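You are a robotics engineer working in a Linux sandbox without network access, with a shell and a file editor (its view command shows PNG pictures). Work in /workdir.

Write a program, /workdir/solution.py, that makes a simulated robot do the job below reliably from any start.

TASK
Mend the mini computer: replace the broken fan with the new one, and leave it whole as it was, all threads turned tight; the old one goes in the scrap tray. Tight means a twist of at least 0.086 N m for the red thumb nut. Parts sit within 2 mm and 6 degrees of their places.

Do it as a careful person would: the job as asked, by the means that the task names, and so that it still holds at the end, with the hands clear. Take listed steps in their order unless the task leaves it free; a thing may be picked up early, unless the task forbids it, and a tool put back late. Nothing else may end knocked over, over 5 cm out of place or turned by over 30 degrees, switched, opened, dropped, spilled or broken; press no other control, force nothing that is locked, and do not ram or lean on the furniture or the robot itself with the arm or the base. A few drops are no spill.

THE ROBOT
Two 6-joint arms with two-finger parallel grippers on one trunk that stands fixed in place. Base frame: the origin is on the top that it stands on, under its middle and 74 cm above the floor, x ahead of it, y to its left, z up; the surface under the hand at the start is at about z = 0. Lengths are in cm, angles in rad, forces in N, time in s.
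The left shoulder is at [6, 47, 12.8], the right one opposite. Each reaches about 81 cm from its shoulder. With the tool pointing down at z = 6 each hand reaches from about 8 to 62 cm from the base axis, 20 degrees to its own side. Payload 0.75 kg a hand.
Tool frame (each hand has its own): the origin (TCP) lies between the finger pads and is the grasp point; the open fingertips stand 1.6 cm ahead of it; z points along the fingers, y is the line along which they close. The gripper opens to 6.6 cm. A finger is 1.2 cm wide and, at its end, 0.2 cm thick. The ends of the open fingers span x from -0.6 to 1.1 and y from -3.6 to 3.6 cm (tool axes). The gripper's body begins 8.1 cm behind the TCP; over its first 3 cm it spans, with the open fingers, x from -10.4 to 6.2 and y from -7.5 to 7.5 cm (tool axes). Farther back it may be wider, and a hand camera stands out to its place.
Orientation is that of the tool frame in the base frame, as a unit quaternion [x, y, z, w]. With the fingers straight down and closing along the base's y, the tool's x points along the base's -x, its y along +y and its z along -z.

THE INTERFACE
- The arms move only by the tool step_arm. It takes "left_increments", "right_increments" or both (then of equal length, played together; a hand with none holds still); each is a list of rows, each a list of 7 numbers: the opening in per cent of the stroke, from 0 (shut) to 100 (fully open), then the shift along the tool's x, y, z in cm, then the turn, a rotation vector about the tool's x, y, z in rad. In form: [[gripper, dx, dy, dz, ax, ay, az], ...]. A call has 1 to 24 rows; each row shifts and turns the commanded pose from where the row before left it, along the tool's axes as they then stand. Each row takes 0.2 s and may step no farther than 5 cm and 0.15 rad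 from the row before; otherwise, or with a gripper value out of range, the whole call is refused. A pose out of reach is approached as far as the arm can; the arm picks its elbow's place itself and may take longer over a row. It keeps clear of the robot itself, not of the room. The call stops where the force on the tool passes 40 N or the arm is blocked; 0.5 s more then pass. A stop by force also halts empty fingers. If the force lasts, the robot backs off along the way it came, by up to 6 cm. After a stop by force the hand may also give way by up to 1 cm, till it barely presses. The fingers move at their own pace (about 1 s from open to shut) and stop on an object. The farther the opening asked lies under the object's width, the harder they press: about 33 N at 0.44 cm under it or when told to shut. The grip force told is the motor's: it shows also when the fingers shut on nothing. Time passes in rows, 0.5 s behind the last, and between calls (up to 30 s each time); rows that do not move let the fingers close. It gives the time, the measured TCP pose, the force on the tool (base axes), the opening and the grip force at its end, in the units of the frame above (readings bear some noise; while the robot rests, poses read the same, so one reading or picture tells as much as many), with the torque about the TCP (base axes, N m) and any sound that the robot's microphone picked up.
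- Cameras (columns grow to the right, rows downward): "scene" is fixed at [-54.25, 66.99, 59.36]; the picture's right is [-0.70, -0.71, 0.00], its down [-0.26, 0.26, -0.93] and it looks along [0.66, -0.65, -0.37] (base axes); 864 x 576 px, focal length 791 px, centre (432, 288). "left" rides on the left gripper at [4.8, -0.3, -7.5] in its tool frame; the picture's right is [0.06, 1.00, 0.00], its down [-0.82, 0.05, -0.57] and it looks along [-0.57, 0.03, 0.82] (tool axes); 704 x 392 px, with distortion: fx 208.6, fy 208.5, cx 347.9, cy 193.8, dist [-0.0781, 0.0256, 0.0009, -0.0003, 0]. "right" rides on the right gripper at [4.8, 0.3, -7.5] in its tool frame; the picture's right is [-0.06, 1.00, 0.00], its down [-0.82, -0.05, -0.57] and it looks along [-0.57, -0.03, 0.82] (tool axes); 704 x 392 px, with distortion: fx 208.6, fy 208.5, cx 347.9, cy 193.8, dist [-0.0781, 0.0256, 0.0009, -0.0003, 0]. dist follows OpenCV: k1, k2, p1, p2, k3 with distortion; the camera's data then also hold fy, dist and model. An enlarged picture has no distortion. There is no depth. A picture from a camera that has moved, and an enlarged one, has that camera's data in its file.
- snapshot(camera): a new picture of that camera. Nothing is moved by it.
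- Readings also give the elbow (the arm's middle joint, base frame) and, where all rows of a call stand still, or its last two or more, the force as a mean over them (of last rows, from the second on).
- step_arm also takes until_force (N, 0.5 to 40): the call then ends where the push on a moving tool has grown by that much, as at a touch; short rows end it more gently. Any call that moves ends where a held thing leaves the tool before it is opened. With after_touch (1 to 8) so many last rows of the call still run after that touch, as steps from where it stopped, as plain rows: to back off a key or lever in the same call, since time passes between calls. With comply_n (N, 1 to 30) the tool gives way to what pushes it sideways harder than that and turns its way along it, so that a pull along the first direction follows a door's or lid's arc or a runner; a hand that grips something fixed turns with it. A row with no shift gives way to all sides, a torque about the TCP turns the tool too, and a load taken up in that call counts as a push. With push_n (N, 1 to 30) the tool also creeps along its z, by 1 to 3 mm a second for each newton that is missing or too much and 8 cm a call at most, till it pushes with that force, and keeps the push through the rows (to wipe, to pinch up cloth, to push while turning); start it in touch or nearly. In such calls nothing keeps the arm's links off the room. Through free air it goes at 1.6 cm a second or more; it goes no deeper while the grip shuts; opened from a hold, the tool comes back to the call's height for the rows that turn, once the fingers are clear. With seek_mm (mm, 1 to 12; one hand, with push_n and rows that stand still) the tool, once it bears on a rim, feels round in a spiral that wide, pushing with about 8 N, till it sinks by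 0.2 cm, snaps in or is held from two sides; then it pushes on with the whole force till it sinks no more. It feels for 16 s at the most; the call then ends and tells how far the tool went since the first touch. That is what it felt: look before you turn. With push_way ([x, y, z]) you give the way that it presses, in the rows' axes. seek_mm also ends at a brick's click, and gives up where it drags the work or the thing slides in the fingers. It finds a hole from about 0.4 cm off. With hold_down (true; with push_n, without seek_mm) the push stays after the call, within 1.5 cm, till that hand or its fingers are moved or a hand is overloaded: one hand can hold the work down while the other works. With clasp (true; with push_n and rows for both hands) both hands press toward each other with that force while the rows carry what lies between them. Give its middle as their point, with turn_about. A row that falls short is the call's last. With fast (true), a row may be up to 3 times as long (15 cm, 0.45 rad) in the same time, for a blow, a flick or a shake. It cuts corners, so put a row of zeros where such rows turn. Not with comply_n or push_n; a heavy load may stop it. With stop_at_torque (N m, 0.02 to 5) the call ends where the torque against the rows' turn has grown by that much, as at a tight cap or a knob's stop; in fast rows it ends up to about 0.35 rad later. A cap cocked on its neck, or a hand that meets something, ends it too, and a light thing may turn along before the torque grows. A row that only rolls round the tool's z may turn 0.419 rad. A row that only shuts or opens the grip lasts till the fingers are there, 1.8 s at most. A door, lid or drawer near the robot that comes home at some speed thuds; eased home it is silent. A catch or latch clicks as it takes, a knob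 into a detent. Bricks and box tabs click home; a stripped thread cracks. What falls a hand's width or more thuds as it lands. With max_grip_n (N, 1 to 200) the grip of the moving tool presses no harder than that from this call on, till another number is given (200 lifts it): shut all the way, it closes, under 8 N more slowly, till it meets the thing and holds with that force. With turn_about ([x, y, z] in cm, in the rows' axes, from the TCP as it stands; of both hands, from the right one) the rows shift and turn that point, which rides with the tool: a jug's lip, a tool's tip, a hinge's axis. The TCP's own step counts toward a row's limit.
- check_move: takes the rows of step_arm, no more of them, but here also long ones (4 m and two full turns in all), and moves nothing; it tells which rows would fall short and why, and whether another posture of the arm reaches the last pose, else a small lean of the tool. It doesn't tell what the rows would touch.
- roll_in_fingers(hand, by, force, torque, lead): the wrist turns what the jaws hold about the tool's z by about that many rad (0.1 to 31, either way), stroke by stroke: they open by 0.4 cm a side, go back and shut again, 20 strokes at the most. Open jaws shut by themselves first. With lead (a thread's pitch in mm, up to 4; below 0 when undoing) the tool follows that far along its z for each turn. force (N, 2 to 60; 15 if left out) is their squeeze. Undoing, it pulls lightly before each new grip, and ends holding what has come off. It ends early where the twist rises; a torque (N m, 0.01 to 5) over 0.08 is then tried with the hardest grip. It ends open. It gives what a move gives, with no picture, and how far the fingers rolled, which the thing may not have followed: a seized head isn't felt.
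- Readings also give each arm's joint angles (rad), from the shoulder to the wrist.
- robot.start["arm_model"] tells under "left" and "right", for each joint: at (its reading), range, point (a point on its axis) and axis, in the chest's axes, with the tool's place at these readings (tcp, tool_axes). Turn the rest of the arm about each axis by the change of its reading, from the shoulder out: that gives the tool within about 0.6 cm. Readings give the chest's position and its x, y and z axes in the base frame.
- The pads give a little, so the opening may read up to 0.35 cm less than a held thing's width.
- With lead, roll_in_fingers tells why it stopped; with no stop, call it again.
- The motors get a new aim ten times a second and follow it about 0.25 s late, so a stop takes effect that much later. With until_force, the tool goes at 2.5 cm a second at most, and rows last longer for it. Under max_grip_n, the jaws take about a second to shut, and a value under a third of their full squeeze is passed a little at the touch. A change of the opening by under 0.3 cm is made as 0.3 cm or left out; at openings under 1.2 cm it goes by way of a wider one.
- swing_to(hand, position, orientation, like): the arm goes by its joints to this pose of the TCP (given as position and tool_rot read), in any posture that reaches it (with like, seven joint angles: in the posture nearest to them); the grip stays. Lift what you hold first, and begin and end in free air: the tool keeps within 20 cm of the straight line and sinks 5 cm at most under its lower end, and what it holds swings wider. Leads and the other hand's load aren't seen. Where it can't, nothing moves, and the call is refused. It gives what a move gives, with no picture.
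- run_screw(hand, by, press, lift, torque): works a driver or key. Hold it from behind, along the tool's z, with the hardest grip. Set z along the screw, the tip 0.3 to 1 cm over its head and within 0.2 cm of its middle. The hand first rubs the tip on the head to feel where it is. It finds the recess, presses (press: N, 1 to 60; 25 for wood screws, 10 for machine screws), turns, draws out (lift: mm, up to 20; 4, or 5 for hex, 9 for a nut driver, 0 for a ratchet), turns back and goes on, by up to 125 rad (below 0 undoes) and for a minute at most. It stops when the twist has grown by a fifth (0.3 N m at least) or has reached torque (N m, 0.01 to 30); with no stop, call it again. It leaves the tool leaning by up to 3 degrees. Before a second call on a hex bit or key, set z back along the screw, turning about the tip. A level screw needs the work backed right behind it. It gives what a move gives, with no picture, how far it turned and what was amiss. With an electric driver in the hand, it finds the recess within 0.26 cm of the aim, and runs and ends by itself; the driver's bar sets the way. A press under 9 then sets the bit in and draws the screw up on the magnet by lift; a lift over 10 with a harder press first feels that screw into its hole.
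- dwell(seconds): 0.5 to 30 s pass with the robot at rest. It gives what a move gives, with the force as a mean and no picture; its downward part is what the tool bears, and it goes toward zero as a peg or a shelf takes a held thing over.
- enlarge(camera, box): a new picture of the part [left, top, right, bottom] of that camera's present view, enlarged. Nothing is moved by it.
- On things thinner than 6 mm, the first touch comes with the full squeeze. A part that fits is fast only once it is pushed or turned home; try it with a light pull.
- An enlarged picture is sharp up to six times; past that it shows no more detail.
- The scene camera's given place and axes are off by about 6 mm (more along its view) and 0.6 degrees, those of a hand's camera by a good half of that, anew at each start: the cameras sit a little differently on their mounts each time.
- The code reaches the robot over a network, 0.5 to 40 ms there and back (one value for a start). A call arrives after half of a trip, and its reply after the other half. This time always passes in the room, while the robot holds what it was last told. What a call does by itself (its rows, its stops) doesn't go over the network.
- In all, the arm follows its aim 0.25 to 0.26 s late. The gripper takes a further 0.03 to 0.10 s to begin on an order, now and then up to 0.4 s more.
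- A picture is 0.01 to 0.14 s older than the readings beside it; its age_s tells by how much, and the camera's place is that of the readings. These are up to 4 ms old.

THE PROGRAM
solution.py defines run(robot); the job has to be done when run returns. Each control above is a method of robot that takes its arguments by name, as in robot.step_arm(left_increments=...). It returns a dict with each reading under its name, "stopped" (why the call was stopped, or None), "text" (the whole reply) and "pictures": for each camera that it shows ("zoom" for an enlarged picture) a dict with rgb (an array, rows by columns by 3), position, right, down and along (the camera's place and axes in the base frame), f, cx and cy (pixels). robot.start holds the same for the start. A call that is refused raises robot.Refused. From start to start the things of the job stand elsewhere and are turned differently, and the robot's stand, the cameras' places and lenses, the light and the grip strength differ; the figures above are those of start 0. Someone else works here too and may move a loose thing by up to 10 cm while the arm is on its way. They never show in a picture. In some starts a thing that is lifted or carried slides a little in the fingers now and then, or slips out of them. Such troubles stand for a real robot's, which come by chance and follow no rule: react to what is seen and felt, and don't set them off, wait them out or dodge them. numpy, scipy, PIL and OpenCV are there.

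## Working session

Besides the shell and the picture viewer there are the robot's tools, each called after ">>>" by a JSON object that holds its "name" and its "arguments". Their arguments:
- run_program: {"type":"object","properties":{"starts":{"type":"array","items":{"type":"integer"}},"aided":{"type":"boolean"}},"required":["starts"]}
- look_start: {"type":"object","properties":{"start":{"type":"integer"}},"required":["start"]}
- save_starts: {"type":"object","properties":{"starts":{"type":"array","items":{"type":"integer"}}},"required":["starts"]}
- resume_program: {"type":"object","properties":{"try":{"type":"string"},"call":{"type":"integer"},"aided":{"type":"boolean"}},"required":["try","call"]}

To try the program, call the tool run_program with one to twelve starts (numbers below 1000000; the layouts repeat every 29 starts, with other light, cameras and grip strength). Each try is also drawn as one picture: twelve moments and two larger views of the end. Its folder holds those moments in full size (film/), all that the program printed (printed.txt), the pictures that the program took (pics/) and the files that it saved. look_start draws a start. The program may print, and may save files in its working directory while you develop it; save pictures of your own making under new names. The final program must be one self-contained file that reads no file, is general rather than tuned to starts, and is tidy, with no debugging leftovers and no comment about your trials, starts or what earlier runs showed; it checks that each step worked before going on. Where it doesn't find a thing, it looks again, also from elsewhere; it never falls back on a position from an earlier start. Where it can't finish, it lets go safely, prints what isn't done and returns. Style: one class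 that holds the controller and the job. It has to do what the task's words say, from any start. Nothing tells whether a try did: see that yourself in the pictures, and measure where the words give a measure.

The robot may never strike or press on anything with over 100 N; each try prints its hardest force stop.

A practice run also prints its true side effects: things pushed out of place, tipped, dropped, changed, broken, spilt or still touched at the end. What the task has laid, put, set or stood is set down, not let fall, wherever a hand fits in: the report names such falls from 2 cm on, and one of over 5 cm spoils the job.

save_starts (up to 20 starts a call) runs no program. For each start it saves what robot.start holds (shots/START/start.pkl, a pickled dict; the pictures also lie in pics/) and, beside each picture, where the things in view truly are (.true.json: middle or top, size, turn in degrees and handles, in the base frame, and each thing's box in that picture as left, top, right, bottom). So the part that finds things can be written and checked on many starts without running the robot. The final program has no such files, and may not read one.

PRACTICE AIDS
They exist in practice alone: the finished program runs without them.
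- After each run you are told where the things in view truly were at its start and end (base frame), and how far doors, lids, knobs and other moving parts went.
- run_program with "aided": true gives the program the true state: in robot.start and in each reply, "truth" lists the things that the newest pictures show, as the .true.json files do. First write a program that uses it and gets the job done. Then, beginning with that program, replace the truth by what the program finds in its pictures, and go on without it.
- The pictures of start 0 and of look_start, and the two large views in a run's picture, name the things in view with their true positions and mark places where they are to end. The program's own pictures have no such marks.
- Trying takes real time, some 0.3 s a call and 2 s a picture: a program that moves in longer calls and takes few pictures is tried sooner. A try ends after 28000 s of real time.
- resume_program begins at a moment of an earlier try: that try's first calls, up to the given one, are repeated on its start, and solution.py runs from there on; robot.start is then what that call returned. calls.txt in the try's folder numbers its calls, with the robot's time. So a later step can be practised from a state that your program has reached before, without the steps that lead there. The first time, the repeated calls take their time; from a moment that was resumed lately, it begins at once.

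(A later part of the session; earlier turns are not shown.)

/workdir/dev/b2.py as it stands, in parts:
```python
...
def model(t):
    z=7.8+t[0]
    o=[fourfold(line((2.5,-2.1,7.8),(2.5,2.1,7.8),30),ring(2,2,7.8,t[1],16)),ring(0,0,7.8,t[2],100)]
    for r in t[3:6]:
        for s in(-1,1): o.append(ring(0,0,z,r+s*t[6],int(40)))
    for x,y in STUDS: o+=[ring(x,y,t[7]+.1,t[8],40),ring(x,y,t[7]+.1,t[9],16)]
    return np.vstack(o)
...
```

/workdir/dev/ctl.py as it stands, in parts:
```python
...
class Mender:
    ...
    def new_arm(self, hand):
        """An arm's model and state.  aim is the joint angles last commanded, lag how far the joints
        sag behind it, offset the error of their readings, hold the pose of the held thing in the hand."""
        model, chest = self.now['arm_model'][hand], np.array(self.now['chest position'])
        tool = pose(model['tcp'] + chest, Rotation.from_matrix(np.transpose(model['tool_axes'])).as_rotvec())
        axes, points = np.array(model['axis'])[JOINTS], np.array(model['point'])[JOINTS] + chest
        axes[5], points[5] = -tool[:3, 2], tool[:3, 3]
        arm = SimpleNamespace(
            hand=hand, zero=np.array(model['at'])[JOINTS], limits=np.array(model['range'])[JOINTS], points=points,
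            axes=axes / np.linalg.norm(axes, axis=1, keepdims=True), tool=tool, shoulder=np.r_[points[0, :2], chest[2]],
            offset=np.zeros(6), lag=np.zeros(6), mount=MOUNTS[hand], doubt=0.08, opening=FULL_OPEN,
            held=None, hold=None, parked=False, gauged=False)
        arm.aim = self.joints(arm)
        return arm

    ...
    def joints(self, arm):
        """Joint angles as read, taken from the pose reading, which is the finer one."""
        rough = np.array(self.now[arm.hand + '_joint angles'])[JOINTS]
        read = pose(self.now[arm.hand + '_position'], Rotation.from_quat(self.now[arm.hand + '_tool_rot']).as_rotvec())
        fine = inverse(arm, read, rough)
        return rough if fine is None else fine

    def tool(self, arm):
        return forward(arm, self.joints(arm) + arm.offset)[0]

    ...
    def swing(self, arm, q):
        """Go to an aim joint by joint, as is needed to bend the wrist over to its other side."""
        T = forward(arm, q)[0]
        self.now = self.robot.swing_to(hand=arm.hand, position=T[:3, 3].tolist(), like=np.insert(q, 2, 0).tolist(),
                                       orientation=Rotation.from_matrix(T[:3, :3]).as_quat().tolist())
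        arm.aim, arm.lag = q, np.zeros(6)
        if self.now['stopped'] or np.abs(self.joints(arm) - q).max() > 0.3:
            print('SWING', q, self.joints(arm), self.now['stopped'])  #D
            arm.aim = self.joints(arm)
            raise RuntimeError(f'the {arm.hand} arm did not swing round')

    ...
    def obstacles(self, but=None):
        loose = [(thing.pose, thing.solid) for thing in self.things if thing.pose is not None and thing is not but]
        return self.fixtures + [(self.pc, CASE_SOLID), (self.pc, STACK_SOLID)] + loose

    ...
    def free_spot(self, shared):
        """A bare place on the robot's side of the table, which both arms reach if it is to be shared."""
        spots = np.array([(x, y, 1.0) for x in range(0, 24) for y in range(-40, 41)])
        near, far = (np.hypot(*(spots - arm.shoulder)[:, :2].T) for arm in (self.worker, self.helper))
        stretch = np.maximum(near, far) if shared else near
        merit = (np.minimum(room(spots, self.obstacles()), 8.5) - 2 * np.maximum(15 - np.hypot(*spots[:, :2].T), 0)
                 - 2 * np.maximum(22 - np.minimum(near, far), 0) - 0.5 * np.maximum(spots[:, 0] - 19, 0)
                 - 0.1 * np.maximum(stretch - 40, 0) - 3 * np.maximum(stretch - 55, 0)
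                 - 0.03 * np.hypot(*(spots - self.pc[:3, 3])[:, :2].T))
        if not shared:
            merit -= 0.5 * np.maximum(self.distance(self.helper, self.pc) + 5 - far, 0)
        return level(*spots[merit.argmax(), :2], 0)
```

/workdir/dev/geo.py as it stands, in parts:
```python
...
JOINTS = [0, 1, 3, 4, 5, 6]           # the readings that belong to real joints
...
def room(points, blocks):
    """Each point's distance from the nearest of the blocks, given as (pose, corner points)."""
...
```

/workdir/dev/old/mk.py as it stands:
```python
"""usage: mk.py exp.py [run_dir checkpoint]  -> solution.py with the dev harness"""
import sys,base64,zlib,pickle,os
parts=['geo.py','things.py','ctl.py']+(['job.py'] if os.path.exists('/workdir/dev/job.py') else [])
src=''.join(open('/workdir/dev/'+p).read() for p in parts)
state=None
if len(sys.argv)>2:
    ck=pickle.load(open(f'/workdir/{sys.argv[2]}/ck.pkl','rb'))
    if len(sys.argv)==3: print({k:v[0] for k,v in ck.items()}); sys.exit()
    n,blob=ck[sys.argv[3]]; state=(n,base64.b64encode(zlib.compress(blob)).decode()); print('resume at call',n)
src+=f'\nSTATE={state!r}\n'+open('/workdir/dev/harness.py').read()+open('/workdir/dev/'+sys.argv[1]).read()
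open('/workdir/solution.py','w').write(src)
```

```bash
    ahead = 0.0 if thing.stud is not None else (np.cos(yaw), np.sin(yaw), 0) @ np.array(shift) + 0.37''','''def grip_on(thing, yaw, near=(0, 0, 0)):
    """The tool's pose in the frame of a thing that it takes: a nut in line with the wrist, a plate with
    the pads toward the point near."""
    ahead = 0.0 if thing.stud is not None else 0.8 * np.dot((np.cos(yaw), np.sin(yaw), 0), near) + 0.37''')
sub(c,"QUARTERS = np.arange(4) * np.pi / 2","QUARTERS, TWELFTHS = np.arange(4) * np.pi / 2, np.arange(12) * np.pi / 6")
sub(c,"HOLD_TILT, HOLD_FORCE = 1.08, 32.0    # of the hand that holds the computer down","HOLD_FORCE = 32.0                     # of the hand that holds the computer down")
sub(c,'''        self.pc = None
''','''        self.pc, self.lost = None, False      # the computer's pose, and whether it has to be looked for
        self.fixtures = list(MAST)
''')
sub(c,'''        self.draw_yaw = 0.0           # the worker's yaw over the computer while the helper holds it
        self.pressing = None          # the helper's way back while it does
''','''        self.way_back = []            # the helper's aims on its way to pressing on the computer
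''')
sub(c,"FAN, 1.5, 1.1)","FAN, 1.5, 1.1, HARDEST)"); sub(c,"FAN, 1.5, 1.1, hue","FAN, 1.5, 1.1, HARDEST, hue")
sub(c,"0.6, 0.42, hue","0.6, 0.42, 20, hue"); sub(c,"0.5, 0.34)","0.5, 0.34, 20)")
sub(c,'''        if self.pressing is None:
            self.park(self.other(arm))
''','''        self.park(self.other(arm))
''')
sub(c,"return MAST + [(self.pc","return self.fixtures + [(self.pc")
a=open(c).read(); i=a.index("    def easiest("); j=a.index("    def free_spot(")
open(c,'w').write(a[:i]+'''    def ease(self, arm, goal, but=None):
        """How good a tool pose is: the more room it has, and the less roll and stretch it needs."""
        gap, roll = room(apply(goal, hand_points(FULL_OPEN)), self.obstacles(but)).min(), self.roll_for(arm, goal)
        return min(gap, 2.5) - 0.25 * roll - 9 * (roll > 2.75) - 3 * np.linalg.norm(self.excess(arm, level(0, 0, 4) @ goal))

'''+a[j:])
sub(c,'''    def roll(self, arm, end''','''    def relax(self, arm):
        """Stop pushing or pulling."""
        self.glide(arm, self.joints(arm) + arm.lag, 3)

    def roll(self, arm, end''')
sub(s,'''        places += [(eye, level(x, 0.35 * eye.shoulder[1], 30) @ DOWN) for x in (24, 10, 37) for eye in self.arms
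                   if eye is arm or self.pressing is None and not eye.held]
        for eye, goal in places:
            if goal is not None:
                self.travel(eye, goal)
''','''        places += [(eye, level(x, 0.35 * eye.shoulder[1], 30) @ DOWN) for x in (24, 10, 37) for eye in self.arms]
        for eye, goal in places:
            if goal is None:
                self.withdraw()
            else:
                self.travel(eye, goal)
''')
sub(s,'''        self.pc = found

''','''        self.pc, self.lost = found, False
        self.worker = min(self.arms, key=lambda arm: max(self.distance(arm, found @ pose(stud)) for stud in STUDS))
        self.helper = next(arm for arm in self.arms if arm is not self.worker)

''')
sub(s,"        thing.pose = found\n","        thing.pose, thing.astray = found, False\n")
sub(s,'"""Measure where the computer is.  If it is not about where it was, find it, and raise."""','"""Measure where the computer is, which should be within reach of where it was."""')
sub(s,"            thing.pose, thing.place = flat(self.pc @ thing.place), None\n","            thing.pose, thing.place, thing.astray = flat(self.pc @ thing.place), None, True\n")
sub(s,"if abs(self.width(arm) - thing.width + 0.1) > 0.35:","if not self.holds(arm, thing):")
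sub(s,'"""Measure where a loose thing lies.  Tells whether it is about where it was."""','"""Measure where a loose thing lies, which should be within reach of where it was."""')
sub(s,'''        if share > 0.6:
            thing.pose = view.camera @ T
        return share > 0.6''','''        if share < 0.6:
            thing.astray = True
            raise RuntimeError(f'the {thing.name} is not where it was')
        thing.pose = view.camera @ T''')
EOF
cat > dev/harness.py <<'EOF'

import pickle,base64,zlib,traceback,time
np.set_printoptions(precision=3,suppress=True,linewidth=220)
MM=np.array([10,10,10,57.3,57.3,57.3])
class Counter:
    def __init__(s,robot,n): s.r=robot; s.n=n; s.start=robot.start; s.Refused=robot.Refused; s.truth=robot.start.get('truth')
    def __getattr__(s,name):
        f=getattr(s.r,name)
        def g(**k):
            r=f(**k); s.n+=1
            if 'truth' in r: s.truth=r['truth']
            for l in r['text'].split('\n'):
                if 'sound' in l or 'heard' in l: print('SOUND',s.n,l)
            return r
        return g
class Stop(Exception): pass
CK={}; VIEWS=[]; T0=time.time(); FAILS=[]
def ck(m,name):
    d={k:v for k,v in vars(m).items() if k!='robot' and not callable(v)}
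    d['now']={k:v for k,v in d['now'].items() if k!='pictures'}
    CK[name]=(m.robot.n,pickle.dumps(d)); print('CK',name,'call',m.robot.n,'t',m.now['t'],'real',round(time.time()-T0),flush=True)
def keep(view,tag,**k):
    VIEWS.append(dict(tag=str(len(VIEWS)),kind=tag,pic={a:b for a,b in view.pic.items() if a!='rgb'},png=cv2.imencode('.png',view.rgb)[1],camera=view.camera,free=cv2.imencode('.png',view.free)[1],**k))
def begin(m,k,name):
    if k<getattr(m,'step',0): return False
    m.step=k; print('=====',k,name); ck(m,str(k))
    if k>=UNTIL: raise Stop()
    return True
def fail(m,trouble):
    FAILS.append(trouble); print('FAIL at call',m.robot.n,' < '.join(f'{f.name}:{f.lineno}' for f in traceback.extract_tb(trouble.__traceback__)[::-1]))
    ck(m,f'f{len(FAILS)}')
    if len(FAILS)>=MAXFAIL: raise Stop()
def say(m,tag,hand='left'):
    print(tag,'|',' | '.join(l for l in m.now['text'].split('\n') if not l.startswith(('right_' if hand=='left' else 'left_','chest',hand+'_elbow',hand+' joints'))))
def exp(m): m.mend()
def run(robot):
    if STATE:
        m=Mender.__new__(Mender); m.__dict__.update(pickle.loads(zlib.decompress(base64.b64decode(STATE[1])))); m.robot=Counter(robot,STATE[0])
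    else: m=Mender(Counter(robot,0))
    try: exp(m)
    except Stop: print('stopped')
    except Exception: print(traceback.format_exc())
    ck(m,'end')
    pickle.dump(CK,open('ck.pkl','wb')); pickle.dump(VIEWS,open('views.pkl','wb'))
EOF
cat > dev/mk.py <<'EOF'
"""usage: [UNTIL=k] [MAXFAIL=n] [EXP=x.py] mk.py [run checkpoint] | mk.py final  -> solution.py"""
import sys,base64,zlib,pickle,os
src=''.join(open('/workdir/dev/'+p+'.py').read() for p in('geo','things','ctl','see','job'))
if sys.argv[1:]==['final']:
    src=''.join(l for l in src.splitlines(True) if not l.rstrip().endswith('#D'))
else:
    state=None
    if len(sys.argv)>1:
        ck=pickle.load(open(f'/workdir/runs/{sys.argv[1]}/ck.pkl','rb'))
        if len(sys.argv)==2: print({k:v[0] for k,v in ck.items()}); sys.exit()
        n,blob=ck[sys.argv[2]]; state=(n,base64.b64encode(zlib.compress(blob)).decode()); print('resume at call',n)
    E=os.environ.get
    src+=f"\nSTATE={state!r}\nUNTIL={E('UNTIL',99)}\nMAXFAIL={E('MAXFAIL',4)}\n"+open('/workdir/dev/harness.py').read()
    if E('EXP'): src+=open('/workdir/dev/'+E('EXP')).read()
compile(src,'solution.py','exec')
open('/workdir/solution.py','w').write(src)
EOF
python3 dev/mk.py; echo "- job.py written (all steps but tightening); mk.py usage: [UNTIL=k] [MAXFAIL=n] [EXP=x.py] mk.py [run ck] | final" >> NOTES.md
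cat > dev/p1.py <<'EOF'
# offline check of plan_hold etc. on the layouts' truth
__name__='x'
exec(open('/workdir/dev/b5.py').read())
exec(open('/workdir/solution.py').read())
import time
for s in map(int,sys.argv[1:] or range(29)):
    d=layout(s); st=pickle.load(open(f'/workdir/shots/{s}/start.pkl','rb'))
    m=Mender(SimpleNamespace(start=st)); P=lambda n:level(*d[n]['centre'][:2],0,np.radians(d[n]['yaw']))
    m.search=lambda *a:P('mini computer'); m.find_computer(None)
    m.new_fan.pose=P('new fan'); m.tray.pose=P('scrap tray') if 'scrap tray' in d else None
    out=[]
    for th in (*m.nuts,m.guard,m.filter):
        th.place=None; th.pose=m.free_spot(False); out.append(th.pose[:2,3].astype(int).tolist())
    f=m.free_spot(True)
    print(s,m.worker.hand,out,'ferry',f[:2,3],[round(m.distance(a,f),1) for a in m.arms],room(f[:3,3]+(0,0,1),m.obstacles()).round(1),end='')
    t=time.process_time(); grip,point,bearing=m.plan_hold(m.old_fan); t=time.process_time()-t
    arm=m.helper; outset=pressing(point,bearing,1); wrist=pose(apply(outset,WRIST))
    q0=inverse(arm,level(*wrist[:2,3],19,m.bearing(arm,wrist))@DOWN,np.array([np.sign(arm.shoulder[1])*0+arm.aim[0],0,1.3,0,1.8,0]))
    q=inverse(arm,outset,np.r_[q0[:3],0,-.8,0]); qs=[q]
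    for b in(.8,.6,.4,.2,0): qs.append(inverse(arm,pressing(point,bearing,b),qs[-1]))
    low=min(apply(forward(arm,q0+(q-q0)*k)[0],hand_points(0))[:,2].min() for k in np.linspace(0,1,11))
    print('      ',round(t,1),q0.round(1),qs[0].round(1),qs[-1].round(1),'wrist',wrist[:3,3].round(),'low',low.round(1))
EOF
python3 dev/p1.py
```

```text
0 left [[8, 15], [19, 21], [10, 25], [0, 20]] ferry [13. -7.] [np.float64(54.5), np.float64(40.6)] 5.2  plan [ 1.2 -4.8  4. ] -0.0 1.84 28.0 0.0 0.62
       9.5 [ 1.3 -0.6  2.2  0.   1.5  1.7] [ 1.3 -0.3  2.7  0.1 -0.4  1.8] [ 1.3  0.2  2.4  0.  -0.5  1.7] wrist [ 10. -30.  22.] low 12.2
1 left [[9, 25], [0, 22], [23, 33], [16, 27]] ferry [15.  0.] [np.float64(47.9), np.float64(47.9)] 8.8  plan [ 1.8 -4.8  4. ] -0.0 1.42 28.0 0.0 0.33
       8.7 [ 1.3 -0.2  1.9  0.   1.4  0. ] [ 1.3  0.   2.3  0.1 -0.4  0.1] [ 1.3  0.5  1.9  0.1 -0.3  0.1] wrist [ 13. -18.  22.] low 12.3
2 left [[11, 17], [18, 25], [1, 15], [0, 26]] ferry [15. -3.] [np.float64(50.8), np.float64(44.9)] 7.2  plan [-0.6 -4.8  4. ] -0.0 1.51 28.0 0.0 0.49
       8.7 [ 1.3 -0.4  2.1  0.   1.4  2.1] [ 1.3 -0.1  2.4  0.2 -0.5  2.2] [ 1.3  0.4  2.1  0.1 -0.4  2.2] wrist [ 12. -24.  22.] low 12.3
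3 left [[5, 16], [19, 26], [9, 25], [0, 22]] ferry [15.  0.] [np.float64(47.9), np.float64(47.8)] 2.5  plan [ 1.8 -4.8  4. ] -0.0 1.57 28.0 0.0 0.87
       8.6 [ 1.3 -0.4  2.1  0.   1.4  1.9] [ 1.3 -0.1  2.5 -0.1 -0.4  1.8] [ 1.3  0.4  2.1 -0.1 -0.4  1.9] wrist [ 13. -24.  22.] low 12.2
4 left [[19, 16], [19, 26], [9, 17], [0, 25]] ferry [14.  7.] [np.float64(40.8), np.float64(54.6)] 1.7  plan [ 1.8 -4.8  4. ] -0.0 1.41 28.0 0.0 0.69
       8.4 [ 1.2 -0.3  2.   0.   1.4  1.9] [ 1.2 -0.   2.4  0.3 -0.5  2.1] [ 1.2  0.4  2.   0.2 -0.4  2.1] wrist [ 15. -22.  22.] low 12.5
5 right [[9, -17], [0, -20], [7, -25], [16, -18]] ferry [13.  7.] [np.float64(40.6), np.float64(54.5)] 2.3  plan [-4.2 -3.6  4. ] -0.0 1.58 34.9 3.14 0.29
       8.2 [ 1.3 -0.6  2.3  0.   1.5 -0. ] [ 1.3 -0.4  2.7 -0.1 -0.4  0. ] [ 1.3  0.2  2.4 -0.  -0.6  0. ] wrist [10. 31. 22.] low 12.2
6 right [[19, -13], [18, -23], [9, -14], [8, -25]] ferry [20.  6.] [np.float64(43.3), np.float64(54.8)] 6.9  plan [-4.2 -3.6  4. ] -0.0 1.57 34.9 3.14 0.4
       8.9 [ 1.  -0.5  2.2  0.   1.5 -0. ] [ 1.  -0.2  2.5  0.  -0.5 -0. ] [ 1.   0.3  2.2  0.  -0.5 -0. ] wrist [17. 29. 22.] low 12.2
7 left [[19, 19], [9, 13], [10, 23], [0, 16]] ferry [13.  7.] [np.float64(40.6), np.float64(54.5)] 4.4  plan [ 1.8 -4.8  4. ] 0.2 0.83 28.0 0.0 0.45
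       8.9 [ 1.1 -0.5  2.2  0.   1.5  1.4] [ 1.2 -0.2  2.6 -0.6 -0.5  1. ] [ 1.2  0.3  2.3 -0.3 -0.5  1.2] wrist [ 15. -28.  22.] low 12.5
8 left [[19, 13], [19, 23], [9, 14], [9, 25]] ferry [15. -3.] [np.float64(50.8), np.float64(44.9)] 8.7  plan [ 2.4 -4.8  4. ] -0.2 1.02 26.7 3.14 1.78
       10.6 [ 1.5 -0.2  1.9  0.   1.4  1.8] [ 1.5  0.   2.3  1.1 -0.7  2.5] [ 1.3  0.4  2.   0.9 -0.5  2.4] wrist [  9. -18.  22.] low 12.5
9 left [[2, 23], [19, 29], [0, 16], [8, 25]] ferry [23. -1.] [np.float64(50.9), np.float64(49.0)] 6.3  plan [-0.  -4.8  4. ] 0.6 1.41 28.0 0.0 0.74
       10.3 [1.  0.  1.7 0.  1.4 2.2] [ 1.   0.2  2.  -1.5 -0.9  1.2] [ 1.2  0.5  1.8 -1.5 -0.7  1.2] wrist [ 25. -16.  22.] low 12.5
10 left [[12, 13], [18, 21], [8, 22], [20, 30]] ferry [13. -7.] [np.float64(54.5), np.float64(40.6)] 6.4  plan [3.6 2.4 4. ] -0.2 0.78 22.9 1.57 0.63
       9.1 [ 1.4 -0.5  2.2  0.   1.5  1.7] [ 1.4 -0.2  2.5  0.8 -0.6  2.3] [ 1.3  0.3  2.3  0.5 -0.5  2. ] wrist [  9. -26.  22.] low 12.5
11 left [[19, 11], [19, 21], [10, 14], [10, 25]] ferry [15.  4.] [np.float64(43.9), np.float64(51.8)] 7.0  plan [ 2.4 -4.8  4. ] -0.2 0.97 26.7 3.14 1.81
       9.6 [ 1.5 -0.3  2.   0.   1.4  1.4] [ 1.5 -0.   2.4  1.1 -0.7  2.2] [ 1.3  0.4  2.1  0.9 -0.5  2. ] wrist [  8. -20.  22.] low 12.5
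12 left [[9, 21], [19, 29], [0, 17], [0, 26]] ferry [15. -5.] [np.float64(52.8), np.float64(42.9)] 6.4  plan [3.6 3.  4. ] -0.0 0.82 21.6 1.57 0.37
       9.9 [ 1.3 -0.3  2.   0.   1.4  2.2] [ 1.3 -0.1  2.4 -0.  -0.4  2.2] [ 1.3  0.4  2.1 -0.  -0.4  2.2] wrist [ 13. -22.  22.] low 12.2
13 left [[8, 16], [19, 27], [5, 25], [0, 16]] ferry [15. -2.] [np.float64(49.8), np.float64(45.9)] 4.1  plan [ 3.  -4.8  4. ] 0.4 1.02 24.8 3.14 2.47
       9.1 [ 1.1 -0.2  1.9  0.   1.4  1.9] [ 1.1  0.   2.3 -1.1 -0.7  1.1] [ 1.2  0.4  2.  -1.  -0.5  1.2] wrist [ 20. -22.  22.] low 12.5
14 left [[6, 18], [14, 25], [0, 26], [21, 31]] ferry [19. -6.] [np.float64(54.6), np.float64(43.0)] 4.7  plan [4.2 3.  4. ] 0.4 1.17 21.0 1.57 0.51
       9.6 [ 0.9 -0.3  2.   0.   1.4  1.9] [ 0.9 -0.1  2.4 -1.3 -0.8  1.1] [ 1.2  0.3  2.2 -1.  -0.6  1.3] wrist [ 21. -26.  22.] low 12.5
15 left [[17, 21], [8, 18], [1, 25], [20, 30]] ferry [15.  3.] [np.float64(44.9), np.float64(50.8)] 7.1  plan [-0.  -4.8  4. ] -0.0 1.71 28.0 0.0 0.26
       8.9 [ 1.3 -0.3  2.   0.   1.4  1.9] [ 1.3 -0.   2.4  0.2 -0.4  2.1] [ 1.2  0.4  2.   0.1 -0.4  2. ] wrist [ 14. -21.  22.] low 12.3
16 left [[12, 17], [19, 26], [2, 16], [9, 25]] ferry [15. -2.] [np.float64(49.8), np.float64(45.9)] 4.9  plan [ 3.  -4.8  4. ] 0.2 0.92 24.8 3.14 2.1
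       8.7 [ 1.2 -0.2  2.   0.   1.4  1.9] [ 1.2  0.   2.3 -0.5 -0.5  1.6] [ 1.3  0.4  2.  -0.4 -0.4  1.6] wrist [ 15. -20.  22.] low 12.5
17 left [[18, 22], [8, 21], [0, 26], [21, 31]] ferry [15.  0.] [np.float64(47.8), np.float64(47.9)] 9.3  plan [ 3.  -4.8  4. ] -0.0 0.76 24.8 3.14 1.65
       8.5 [ 1.4 -0.1  1.8  0.   1.4  2.2] [ 1.4  0.2  2.1  0.4 -0.4  2.5] [ 1.3  0.6  1.7  0.5 -0.3  2.5] wrist [ 13. -14.  22.] low 12.5
18 left [[14, 24], [5, 19], [21, 31], [0, 26]] ferry [15.  4.] [np.float64(43.9), np.float64(51.8)] 4.8  plan [ 1.2 -4.8  4. ] -0.0 1.41 28.0 0.0 0.12
       8.7 [ 1.3 -0.3  2.   0.   1.4  1.9] [ 1.3 -0.   2.3  0.2 -0.4  2. ] [ 1.3  0.4  2.   0.1 -0.4  2. ] wrist [ 12. -20.  22.] low 12.3
19 left [[14, 11], [19, 20], [9, 20], [19, 29]] ferry [15.  4.] [np.float64(43.9), np.float64(51.8)] 5.7  plan [ 1.8 -4.8  4. ] -0.0 1.04 28.0 0.0 0.73
       9.2 [ 1.4 -0.4  2.1  0.   1.5  1.7] [ 1.4 -0.2  2.5  0.4 -0.5  2. ] [ 1.3  0.3  2.2  0.3 -0.5  1.9] wrist [ 10. -25.  22.] low 12.5
20 left [[9, 15], [19, 25], [9, 25], [0, 17]] ferry [14. -7.] [np.float64(54.6), np.float64(40.8)] 7.8  plan [ 3.  -4.8  4. ] 0.4 1.0 24.8 3.14 2.44
       9.1 [ 1.  -0.3  2.   0.   1.4  1.8] [ 1.  -0.   2.3 -1.1 -0.7  1. ] [ 1.2  0.4  2.1 -0.9 -0.5  1.2] wrist [ 20. -23.  22.] low 12.5
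21 left [[16, 25], [4, 18], [0, 26], [23, 32]] ferry [13. -7.] [np.float64(54.4), np.float64(40.6)] 7.5  plan [ 1.8 -4.8  4. ] 0.4 1.2 28.0 0.0 0.0
       9.9 [ 1.  -0.2  2.   0.   1.4  2.2] [ 1.   0.   2.3 -1.2 -0.7  1.4] [ 1.2  0.4  2.  -1.  -0.6  1.5] wrist [ 21. -23.  22.] low 12.5
22 left [[3, 16], [9, 25], [19, 27], [0, 25]] ferry [15. -6.] [np.float64(53.8), np.float64(42.0)] 5.0  plan [3.6 3.  4. ] 0.2 0.82 21.6 1.57 0.77
       9.5 [ 1.1 -0.4  2.1  0.   1.4  1.9] [ 1.1 -0.1  2.4 -0.9 -0.6  1.2] [ 1.2  0.4  2.1 -0.7 -0.5  1.4] wrist [ 17. -25.  22.] low 12.5
23 left [[18, 28], [1, 25], [9, 25], [0, 18]] ferry [15. -3.] [np.float64(50.8), np.float64(44.9)] 8.5  plan [-4.8  3.   4. ] 0.2 0.84 21.6 0.0 1.78
       9.4 [ 1.1 -0.1  1.9  0.   1.4  0. ] [ 1.1  0.1  2.2 -1.  -0.6 -0.8] [ 1.2  0.5  1.9 -1.  -0.5 -0.7] wrist [ 21. -19.  22.] low 12.5
24 left [[5, 15], [17, 23], [7, 25], [22, 31]] ferry [13. -7.] [np.float64(54.5), np.float64(40.6)] 3.5  plan [4.2 3.  4. ] -0.0 1.36 21.0 1.57 0.79
       9.4 [ 1.3 -0.6  2.2  0.   1.5  1.8] [ 1.3 -0.3  2.6 -0.2 -0.4  1.7] [ 1.3  0.2  2.3 -0.1 -0.5  1.7] wrist [ 11. -29.  22.] low 12.2
25 left [[3, 20], [20, 30], [8, 25], [0, 26]] ferry [15. -4.] [np.float64(51.8), np.float64(43.9)] 9.0  plan [ 3.6 -4.2  4. ] 0.4 0.91 22.9 1.57 1.32
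       9.5 [ 1.1 -0.1  1.8 -0.   1.4 -0. ] [ 1.1  0.1  2.2 -1.2 -0.7 -0.8] [ 1.3  0.5  1.9 -1.1 -0.5 -0.8] wrist [ 21. -19.  22.] low 12.5
26 left [[0, 26], [23, 33], [0, 18], [19, 29]] ferry [19.  1.] [np.float64(47.8), np.float64(49.7)] 7.2  plan [4.2 2.4 4. ] 0.2 1.34 21.0 1.57 1.55
       9.8 [ 1.2 -0.1  1.8 -0.   1.4  0. ] [ 1.2  0.1  2.1 -1.  -0.6 -0.7] [ 1.3  0.5  1.8 -1.  -0.4 -0.7] wrist [ 19. -17.  22.] low 12.5
27 left [[13, 23], [3, 23], [22, 32], [8, 15]] ferry [15.  0.] [np.float64(47.9), np.float64(47.8)] 8.7  plan [ 2.4 -4.8  4. ] 0.2 0.96 26.7 3.14 2.3
       9.7 [ 1.2 -0.1  1.8  0.   1.4  2.2] [ 1.2  0.2  2.1 -0.6 -0.4  1.7] [ 1.3  0.6  1.7 -0.6 -0.3  1.7] wrist [ 18. -15.  22.] low 12.5
28 right [[7, -14], [14, -22], [4, -23], [0, -15]] ferry [13.  7.] [np.float64(40.6), np.float64(54.4)] 2.9  plan [-4.8  1.2  4. ] -0.0 1.41 28.4 1.57 0.73
       10.0 [ 1.4 -0.6  2.2  0.   1.5 -0. ] [ 1.4 -0.3  2.7  0.1 -0.4 -0.1] [ 1.3  0.2  2.4  0.  -0.5 -0. ] wrist [10. 30. 22.] low 12.2
```

```bash
cd /workdir; cat > dev/sub.py <<'EOF'
def sub(f,a,b):
    f='/workdir/dev/'+f+'.py'; s=open(f).read(); assert s.count(a)==1,(f,s.count(a),a); open(f,'w').write(s.replace(a,b))
def between(f,a,b,new):
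    f='/workdir/dev/'+f+'.py'; s=open(f).read(); i=s.index(a); j=s.index(b,i) if b else len(s); open(f,'w').write(s[:i]+new+s[j:])
EOF
python3 - <<'EOF'
exec(open('/workdir/dev/sub.py').read())
sub('ctl','''        axes[5], points[5] = -tool[:3, 2], tool[:3, 3]
        arm = SimpleNamespace(
            hand=hand, zero=np.array(model['at'])[JOINTS], limits=np.array(model['range'])[JOINTS], points=points,
''','''        signs = np.r_[np.ones(5), -np.sign(axes[5] @ tool[:3, 2])]      # so that both wrists roll the same way
        axes[5], points[5] = -tool[:3, 2], tool[:3, 3]
        arm = SimpleNamespace(
            hand=hand, signs=signs, zero=signs * np.array(model['at'])[JOINTS], points=points,
''')
sub('ctl',"rough = np.array(self.now","rough = arm.signs * np.array(self.now")
sub('ctl','''position=T[:3, 3].tolist(), like=np.insert(q, 2, 0).tolist(),
''','''position=T[:3, 3].tolist(),
                                       like=np.insert(arm.signs * q, 2, 0).tolist(),
''')
between('ctl',"        merit = (np.minimum(room(spots","        if not shared",'''        gap = room(spots, self.obstacles())
        merit = (3 * np.minimum(gap, 5.5) + 0.7 * np.minimum(gap, 8.5) - 0.5 * np.maximum(16 - np.hypot(*spots[:, :2].T), 0)
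                 - 2 * np.maximum(22 - np.minimum(near, far), 0) - 0.5 * np.maximum(spots[:, 0] - 19, 0)
                 - 0.1 * np.maximum(stretch - 40, 0) - np.maximum(stretch - 54, 0) - 9 * np.maximum(stretch - 56.4, 0)
                 - 0.03 * np.hypot(*(spots - self.pc[:3, 3])[:, :2].T))
''')
sub('ctl',"for x in range(0, 24) for y in range(-40, 41)]","for x in np.arange(0, 24, 0.5) for y in np.arange(-40, 40, 0.5)]")
EOF
python3 dev/mk.py; sed 's/^    t=time.process_time(); grip/    print(); continue\n&/; s/round(m.distance(a,f),1)/float(round(m.distance(a,f),1))/' dev/p1.py > dev/p2.py; python3 dev/p2.py; python3 dev/p1.py 0 5
```

```text
0 left [[8, 14], [19, 21], [10, 24], [0, 19]] ferry [11.5 -7. ] [54.3, 40.4] 6.2
1 left [[9, 25], [0, 21], [16, 27], [7, 18]] ferry [16.  -0.5] [48.5, 47.6] 8.5
2 left [[11, 17], [18, 25], [2, 16], [8, 25]] ferry [15.5 -3. ] [50.9, 45.0] 6.9
3 left [[5, 16], [19, 25], [9, 25], [0, 22]] ferry [ 8.5 -9. ] [56.1, 38.1] 5.3
4 left [[19, 16], [19, 25], [9, 16], [1, 25]] ferry [9.  8.5] [38.6, 55.6] 5.0
5 right [[8, -16], [0, -21], [9, -25], [15, -17]] ferry [10.   8.5] [38.7, 55.6] 5.7
6 right [[19, -12], [18, -22], [9, -13], [8, -24]] ferry [19.   5.5] [43.5, 54.1] 5.8
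7 left [[19, 19], [9, 13], [10, 22], [0, 16]] ferry [11.5  6.5] [40.9, 53.8] 5.8
8 left [[19, 12], [19, 22], [9, 14], [10, 25]] ferry [15.5 -4. ] [51.9, 44.0] 8.8
9 left [[2, 23], [19, 29], [0, 16], [23, 23]] ferry [23.5 -1. ] [51.1, 49.2] 6.7
10 left [[11, 12], [17, 20], [7, 20], [19, 29]] ferry [13.5 -6.5] [54.0, 41.2] 5.7
11 left [[19, 10], [19, 20], [10, 13], [10, 24]] ferry [15.   3.5] [44.4, 51.3] 6.9
12 left [[9, 21], [17, 28], [0, 17], [0, 26]] ferry [15. -5.] [52.8, 42.9] 6.4
13 left [[8, 16], [19, 26], [4, 25], [0, 16]] ferry [12.5 -3. ] [50.4, 44.5] 5.7
14 left [[6, 18], [13, 24], [0, 25], [21, 30]] ferry [11. -7.] [54.3, 40.3] 5.7
15 left [[16, 20], [7, 18], [19, 29], [0, 25]] ferry [16.   2.5] [45.6, 50.5] 6.7
16 left [[11, 16], [17, 24], [2, 16], [8, 25]] ferry [14.  -1.5] [49.1, 46.2] 5.7
17 left [[17, 21], [8, 20], [0, 25], [20, 30]] ferry [16.  0.] [48.0, 48.1] 8.5
18 left [[15, 24], [7, 18], [0, 25], [21, 31]] ferry [13.5  4.5] [43.2, 52.0] 5.7
19 left [[14, 11], [19, 19], [9, 19], [19, 29]] ferry [14.5  4. ] [43.8, 51.7] 6.1
20 left [[9, 15], [19, 25], [9, 24], [0, 16]] ferry [14.5 -6.5] [54.2, 41.4] 7.2
21 left [[15, 24], [6, 20], [0, 25], [0, 16]] ferry [13.5 -6.5] [54.0, 41.2] 6.8
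22 left [[4, 17], [19, 26], [9, 25], [0, 25]] ferry [12.5 -5. ] [52.4, 42.5] 5.5
23 left [[16, 27], [1, 25], [9, 25], [0, 17]] ferry [16. -3.] [51.0, 45.1] 8.6
24 left [[6, 15], [18, 22], [9, 24], [0, 20]] ferry [10.  -7.5] [54.7, 39.7] 5.5
25 left [[3, 20], [20, 30], [8, 25], [0, 26]] ferry [16.  -3.5] [51.5, 44.6] 8.6
26 left [[0, 25], [22, 32], [0, 17], [17, 29]] ferry [19.  1.] [47.8, 49.7] 7.2
27 left [[13, 22], [3, 23], [18, 28], [8, 14]] ferry [16.  0.] [48.1, 48.0] 8.4
28 right [[8, -14], [14, -22], [4, -23], [0, -14]] ferry [10.   8.5] [38.7, 55.6] 5.8
0 left [[8, 14], [19, 21], [10, 24], [0, 19]] ferry [11.5 -7. ] [np.float64(54.3), np.float64(40.4)] 6.2  plan [ 1.2 -4.8  4. ] -0.0 1.84 28.0 0.0 0.62
       6.6 [ 1.3 -0.6  2.2  0.   1.5  0. ] [ 1.3 -0.3  2.7  0.1 -0.4  0.1] [ 1.3  0.2  2.4  0.  -0.5  0. ] wrist [ 10. -30.  22.] low 12.2
5 right [[8, -16], [0, -21], [9, -25], [15, -17]] ferry [10.   8.5] [np.float64(38.7), np.float64(55.6)] 5.7  plan [-4.2 -3.6  4. ] -0.0 1.58 34.9 3.14 0.29
       6.5 [ 1.3 -0.6  2.3  0.   1.5 -0. ] [ 1.3 -0.4  2.7 -0.1 -0.4  0. ] [ 1.3  0.2  2.4 -0.  -0.6  0. ] wrist [10. 31. 22.] low 12.2
```

>>> {"name": "run_program", "arguments": {"starts": [13]}}

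```text
start 13: the program ran to its end; ended at 1728 s after 724 calls; force stops 0; side effects: mc nut is still touched; picture: runs/029_start13/film.png
truly, at the start (base frame, cm): mini computer middle [22.1, 8.7, 4.4], turned -104.0 degrees; new fan middle [18.7, -8.7, 0.8], turned -28.0 degrees; dust filter middle [22.1, 8.7, 7.0], turned -104.0 degrees; finger guard middle [22.1, 8.7, 7.5], turned -104.0 degrees; red thumb nut middle [20.6, 11.2, 8.3], turned -104.0 degrees; red thumb nut middle [23.5, 6.3, 8.3], turned -104.0 degrees; broken fan middle [22.1, 8.7, 5.9], turned -104.0 degrees; scrap tray top [34.9, -15.4, 0.4], turned 165.0 degrees; scrap tray middle [34.9, -15.4, 1.4], turned 165.0 degrees; leaflet middle [55.8, 5.5, 13.3], turned -89.0 degrees
truly, at the end (base frame, cm): mini computer middle [22.1, 8.7, 4.4], turned -104.0 degrees; new fan middle [22.1, 8.7, 6.0], turned -14.0 degrees; dust filter middle [22.1, 8.7, 7.0], turned -104.0 degrees; finger guard middle [22.1, 8.7, 7.6], turned -104.0 degrees; red thumb nut middle [20.6, 11.2, 8.4], turned -5.0 degrees; red thumb nut middle [24.4, 2.7, 11.6], turned -105.0 degrees; broken fan middle [35.2, -15.5, 1.2], turned 166.0 degrees; scrap tray top [34.9, -15.4, 0.4], turned 165.0 degrees; scrap tray middle [34.9, -15.4, 1.4], turned 165.0 degrees; leaflet middle [55.8, 5.5, 13.3], turned -89.0 degrees
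22.458  9.137  7.771] [-104.84     0.153]
  nut 0.384 0.89
  settle 2 [-0.8  0.4  0.9 -0.3 -0.1 -0.1]
  shut 1.5 15.9 [ 0.8 -0.4 18.9]
 pc 241 0.91 [22.45   9.154  7.815] [-104.897    0.101]
  nut 0.33 0.88
  shut 1.5 16.4 [ 0.2  0.2 19. ]
 pc 242 0.91 [22.448  9.118  7.784] [-104.871    0.116]
  nut 0.262 0.89
  settle 1 [ 0.6  0.3  1.4 -0.1  0.2  0.1]
  shut 1.5 12.5 [-0.6 -0.3 18.4]
 pc 243 0.9 [22.437  9.132  7.798] [-104.876    0.149]
  nut 0.198 0.86
  shut 1.5 12.5 [-0.5 -0.4 18.9]
 pc 244 0.92 [22.452  9.145  7.797] [-104.877    0.13 ]
  nut 0.134 0.84
  settle 1 [ 0.   0.4 -0.6  0.  -0.  -0.2]
  shut 1.5 12.9 [ 0.  -0.4 20.4]
 pc 245 0.9 [22.439  9.145  7.81 ] [-104.937    0.162]
  nut 0.069 0.84
  settle 2 [-0.1  0.4  1.1  0.  -0.1  0.2]
  shut 1.5 12.4 [ 0.1 -0.4 18.7]
===== 11 screw on the second nut
CK 11 call 665 t 1617.5 real 1644
 loose 246 0.83 [-2.7 -3.1 -2.5  0.   0.   0. ]
 loose 247 0.84 [-0.4  0.2  0.9 -0.1  0.1 -0. ]
  settle 1 [-1.3  0.4 -2.6  0.1 -0.3  0.6]
 loose 248 0.54 [-0.3  0.1  0.  -0.  -0.  -0. ]
Trouble: the thumb nut is not where it was
FAIL at call 675 see_loose:935 < pick_up:980 < fetch:1017 < screw_on:1225 < attempt:1326
CK f2 call 675 t 1636.3 real 1656
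  scan left 250 thumb nut [19.21 26.73  0.  ] 0.91
 loose 251 0.83 [-0.4  0.4 -2.4  0.   0.   0. ]
 loose 252 0.81 [-0.7 -0.1  0.9 -0.   0.  -0. ]
  settle 1 [-0.7 -0.2 -0.7  0.1 -0.3 -0.4]
 loose 253 0.62 [ 0.3  0.6  1.4  0.1 -0.   0. ]
  settle 1 [ 0.7  0.8  0.2 -0.2  0.3  0.2]
  shut 1.5 12.5 [-0.8 -0.9 19.6]
 load 254 0.61 [ 0.1  0.1  0.6 -0.2 -0.3  0. ]
 pc 255 0.91 [22.442  9.153  7.843] [-104.777    0.342]
Trouble: the thumb nut is not to be seen in the fingers
FAIL at call 697 see_load:922 < put_on:1161 < screw_on:1226 < attempt:1326
CK f3 call 697 t 1672.5 real 1681
 load 257 0.9 [ 0.2  0.2 -2.3 -1.2  1.1  0. ]
  settle 2 [-0.3 -0.6  0.1 -0.1  0.1  0. ]
  down [ 3.5  2.5  1.1  0.5 -0.5 -0.2] 10.01
 loose 258 0.89 [ 3.4  2.9 -0.2  0.  -0.   0. ]
 loose 259 1.0 [ 0.5 -0.1  0.5  0.1 -0.2  0. ]
  settle 1 [-0.4  1.8 -0.4  0.   0.  -0. ]
 loose 260 0.97 [ 0.2  0.   0.1  0.  -0.1 -0. ]
  settle 1 [-0.3 -0.5  0.2 -0.  -0.1  0. ]
  shut 1.51 12.4 [ 0.3  0.5 19.6]
 load 261 0.8 [ 0.5  0.3  0.4 -0.2  0.  -0. ]
 pc 262 0.91 [22.436  9.136  7.877] [-104.644    0.444]
Trouble: the thumb nut is not to be seen in the fingers
FAIL at call 724 see_load:922 < put_on:1161 < screw_on:1226 < attempt:1326
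CK f4 call 724 t 1727.6 real 1727
stopped
CK end call 724 t 1727.6 real 1727
```

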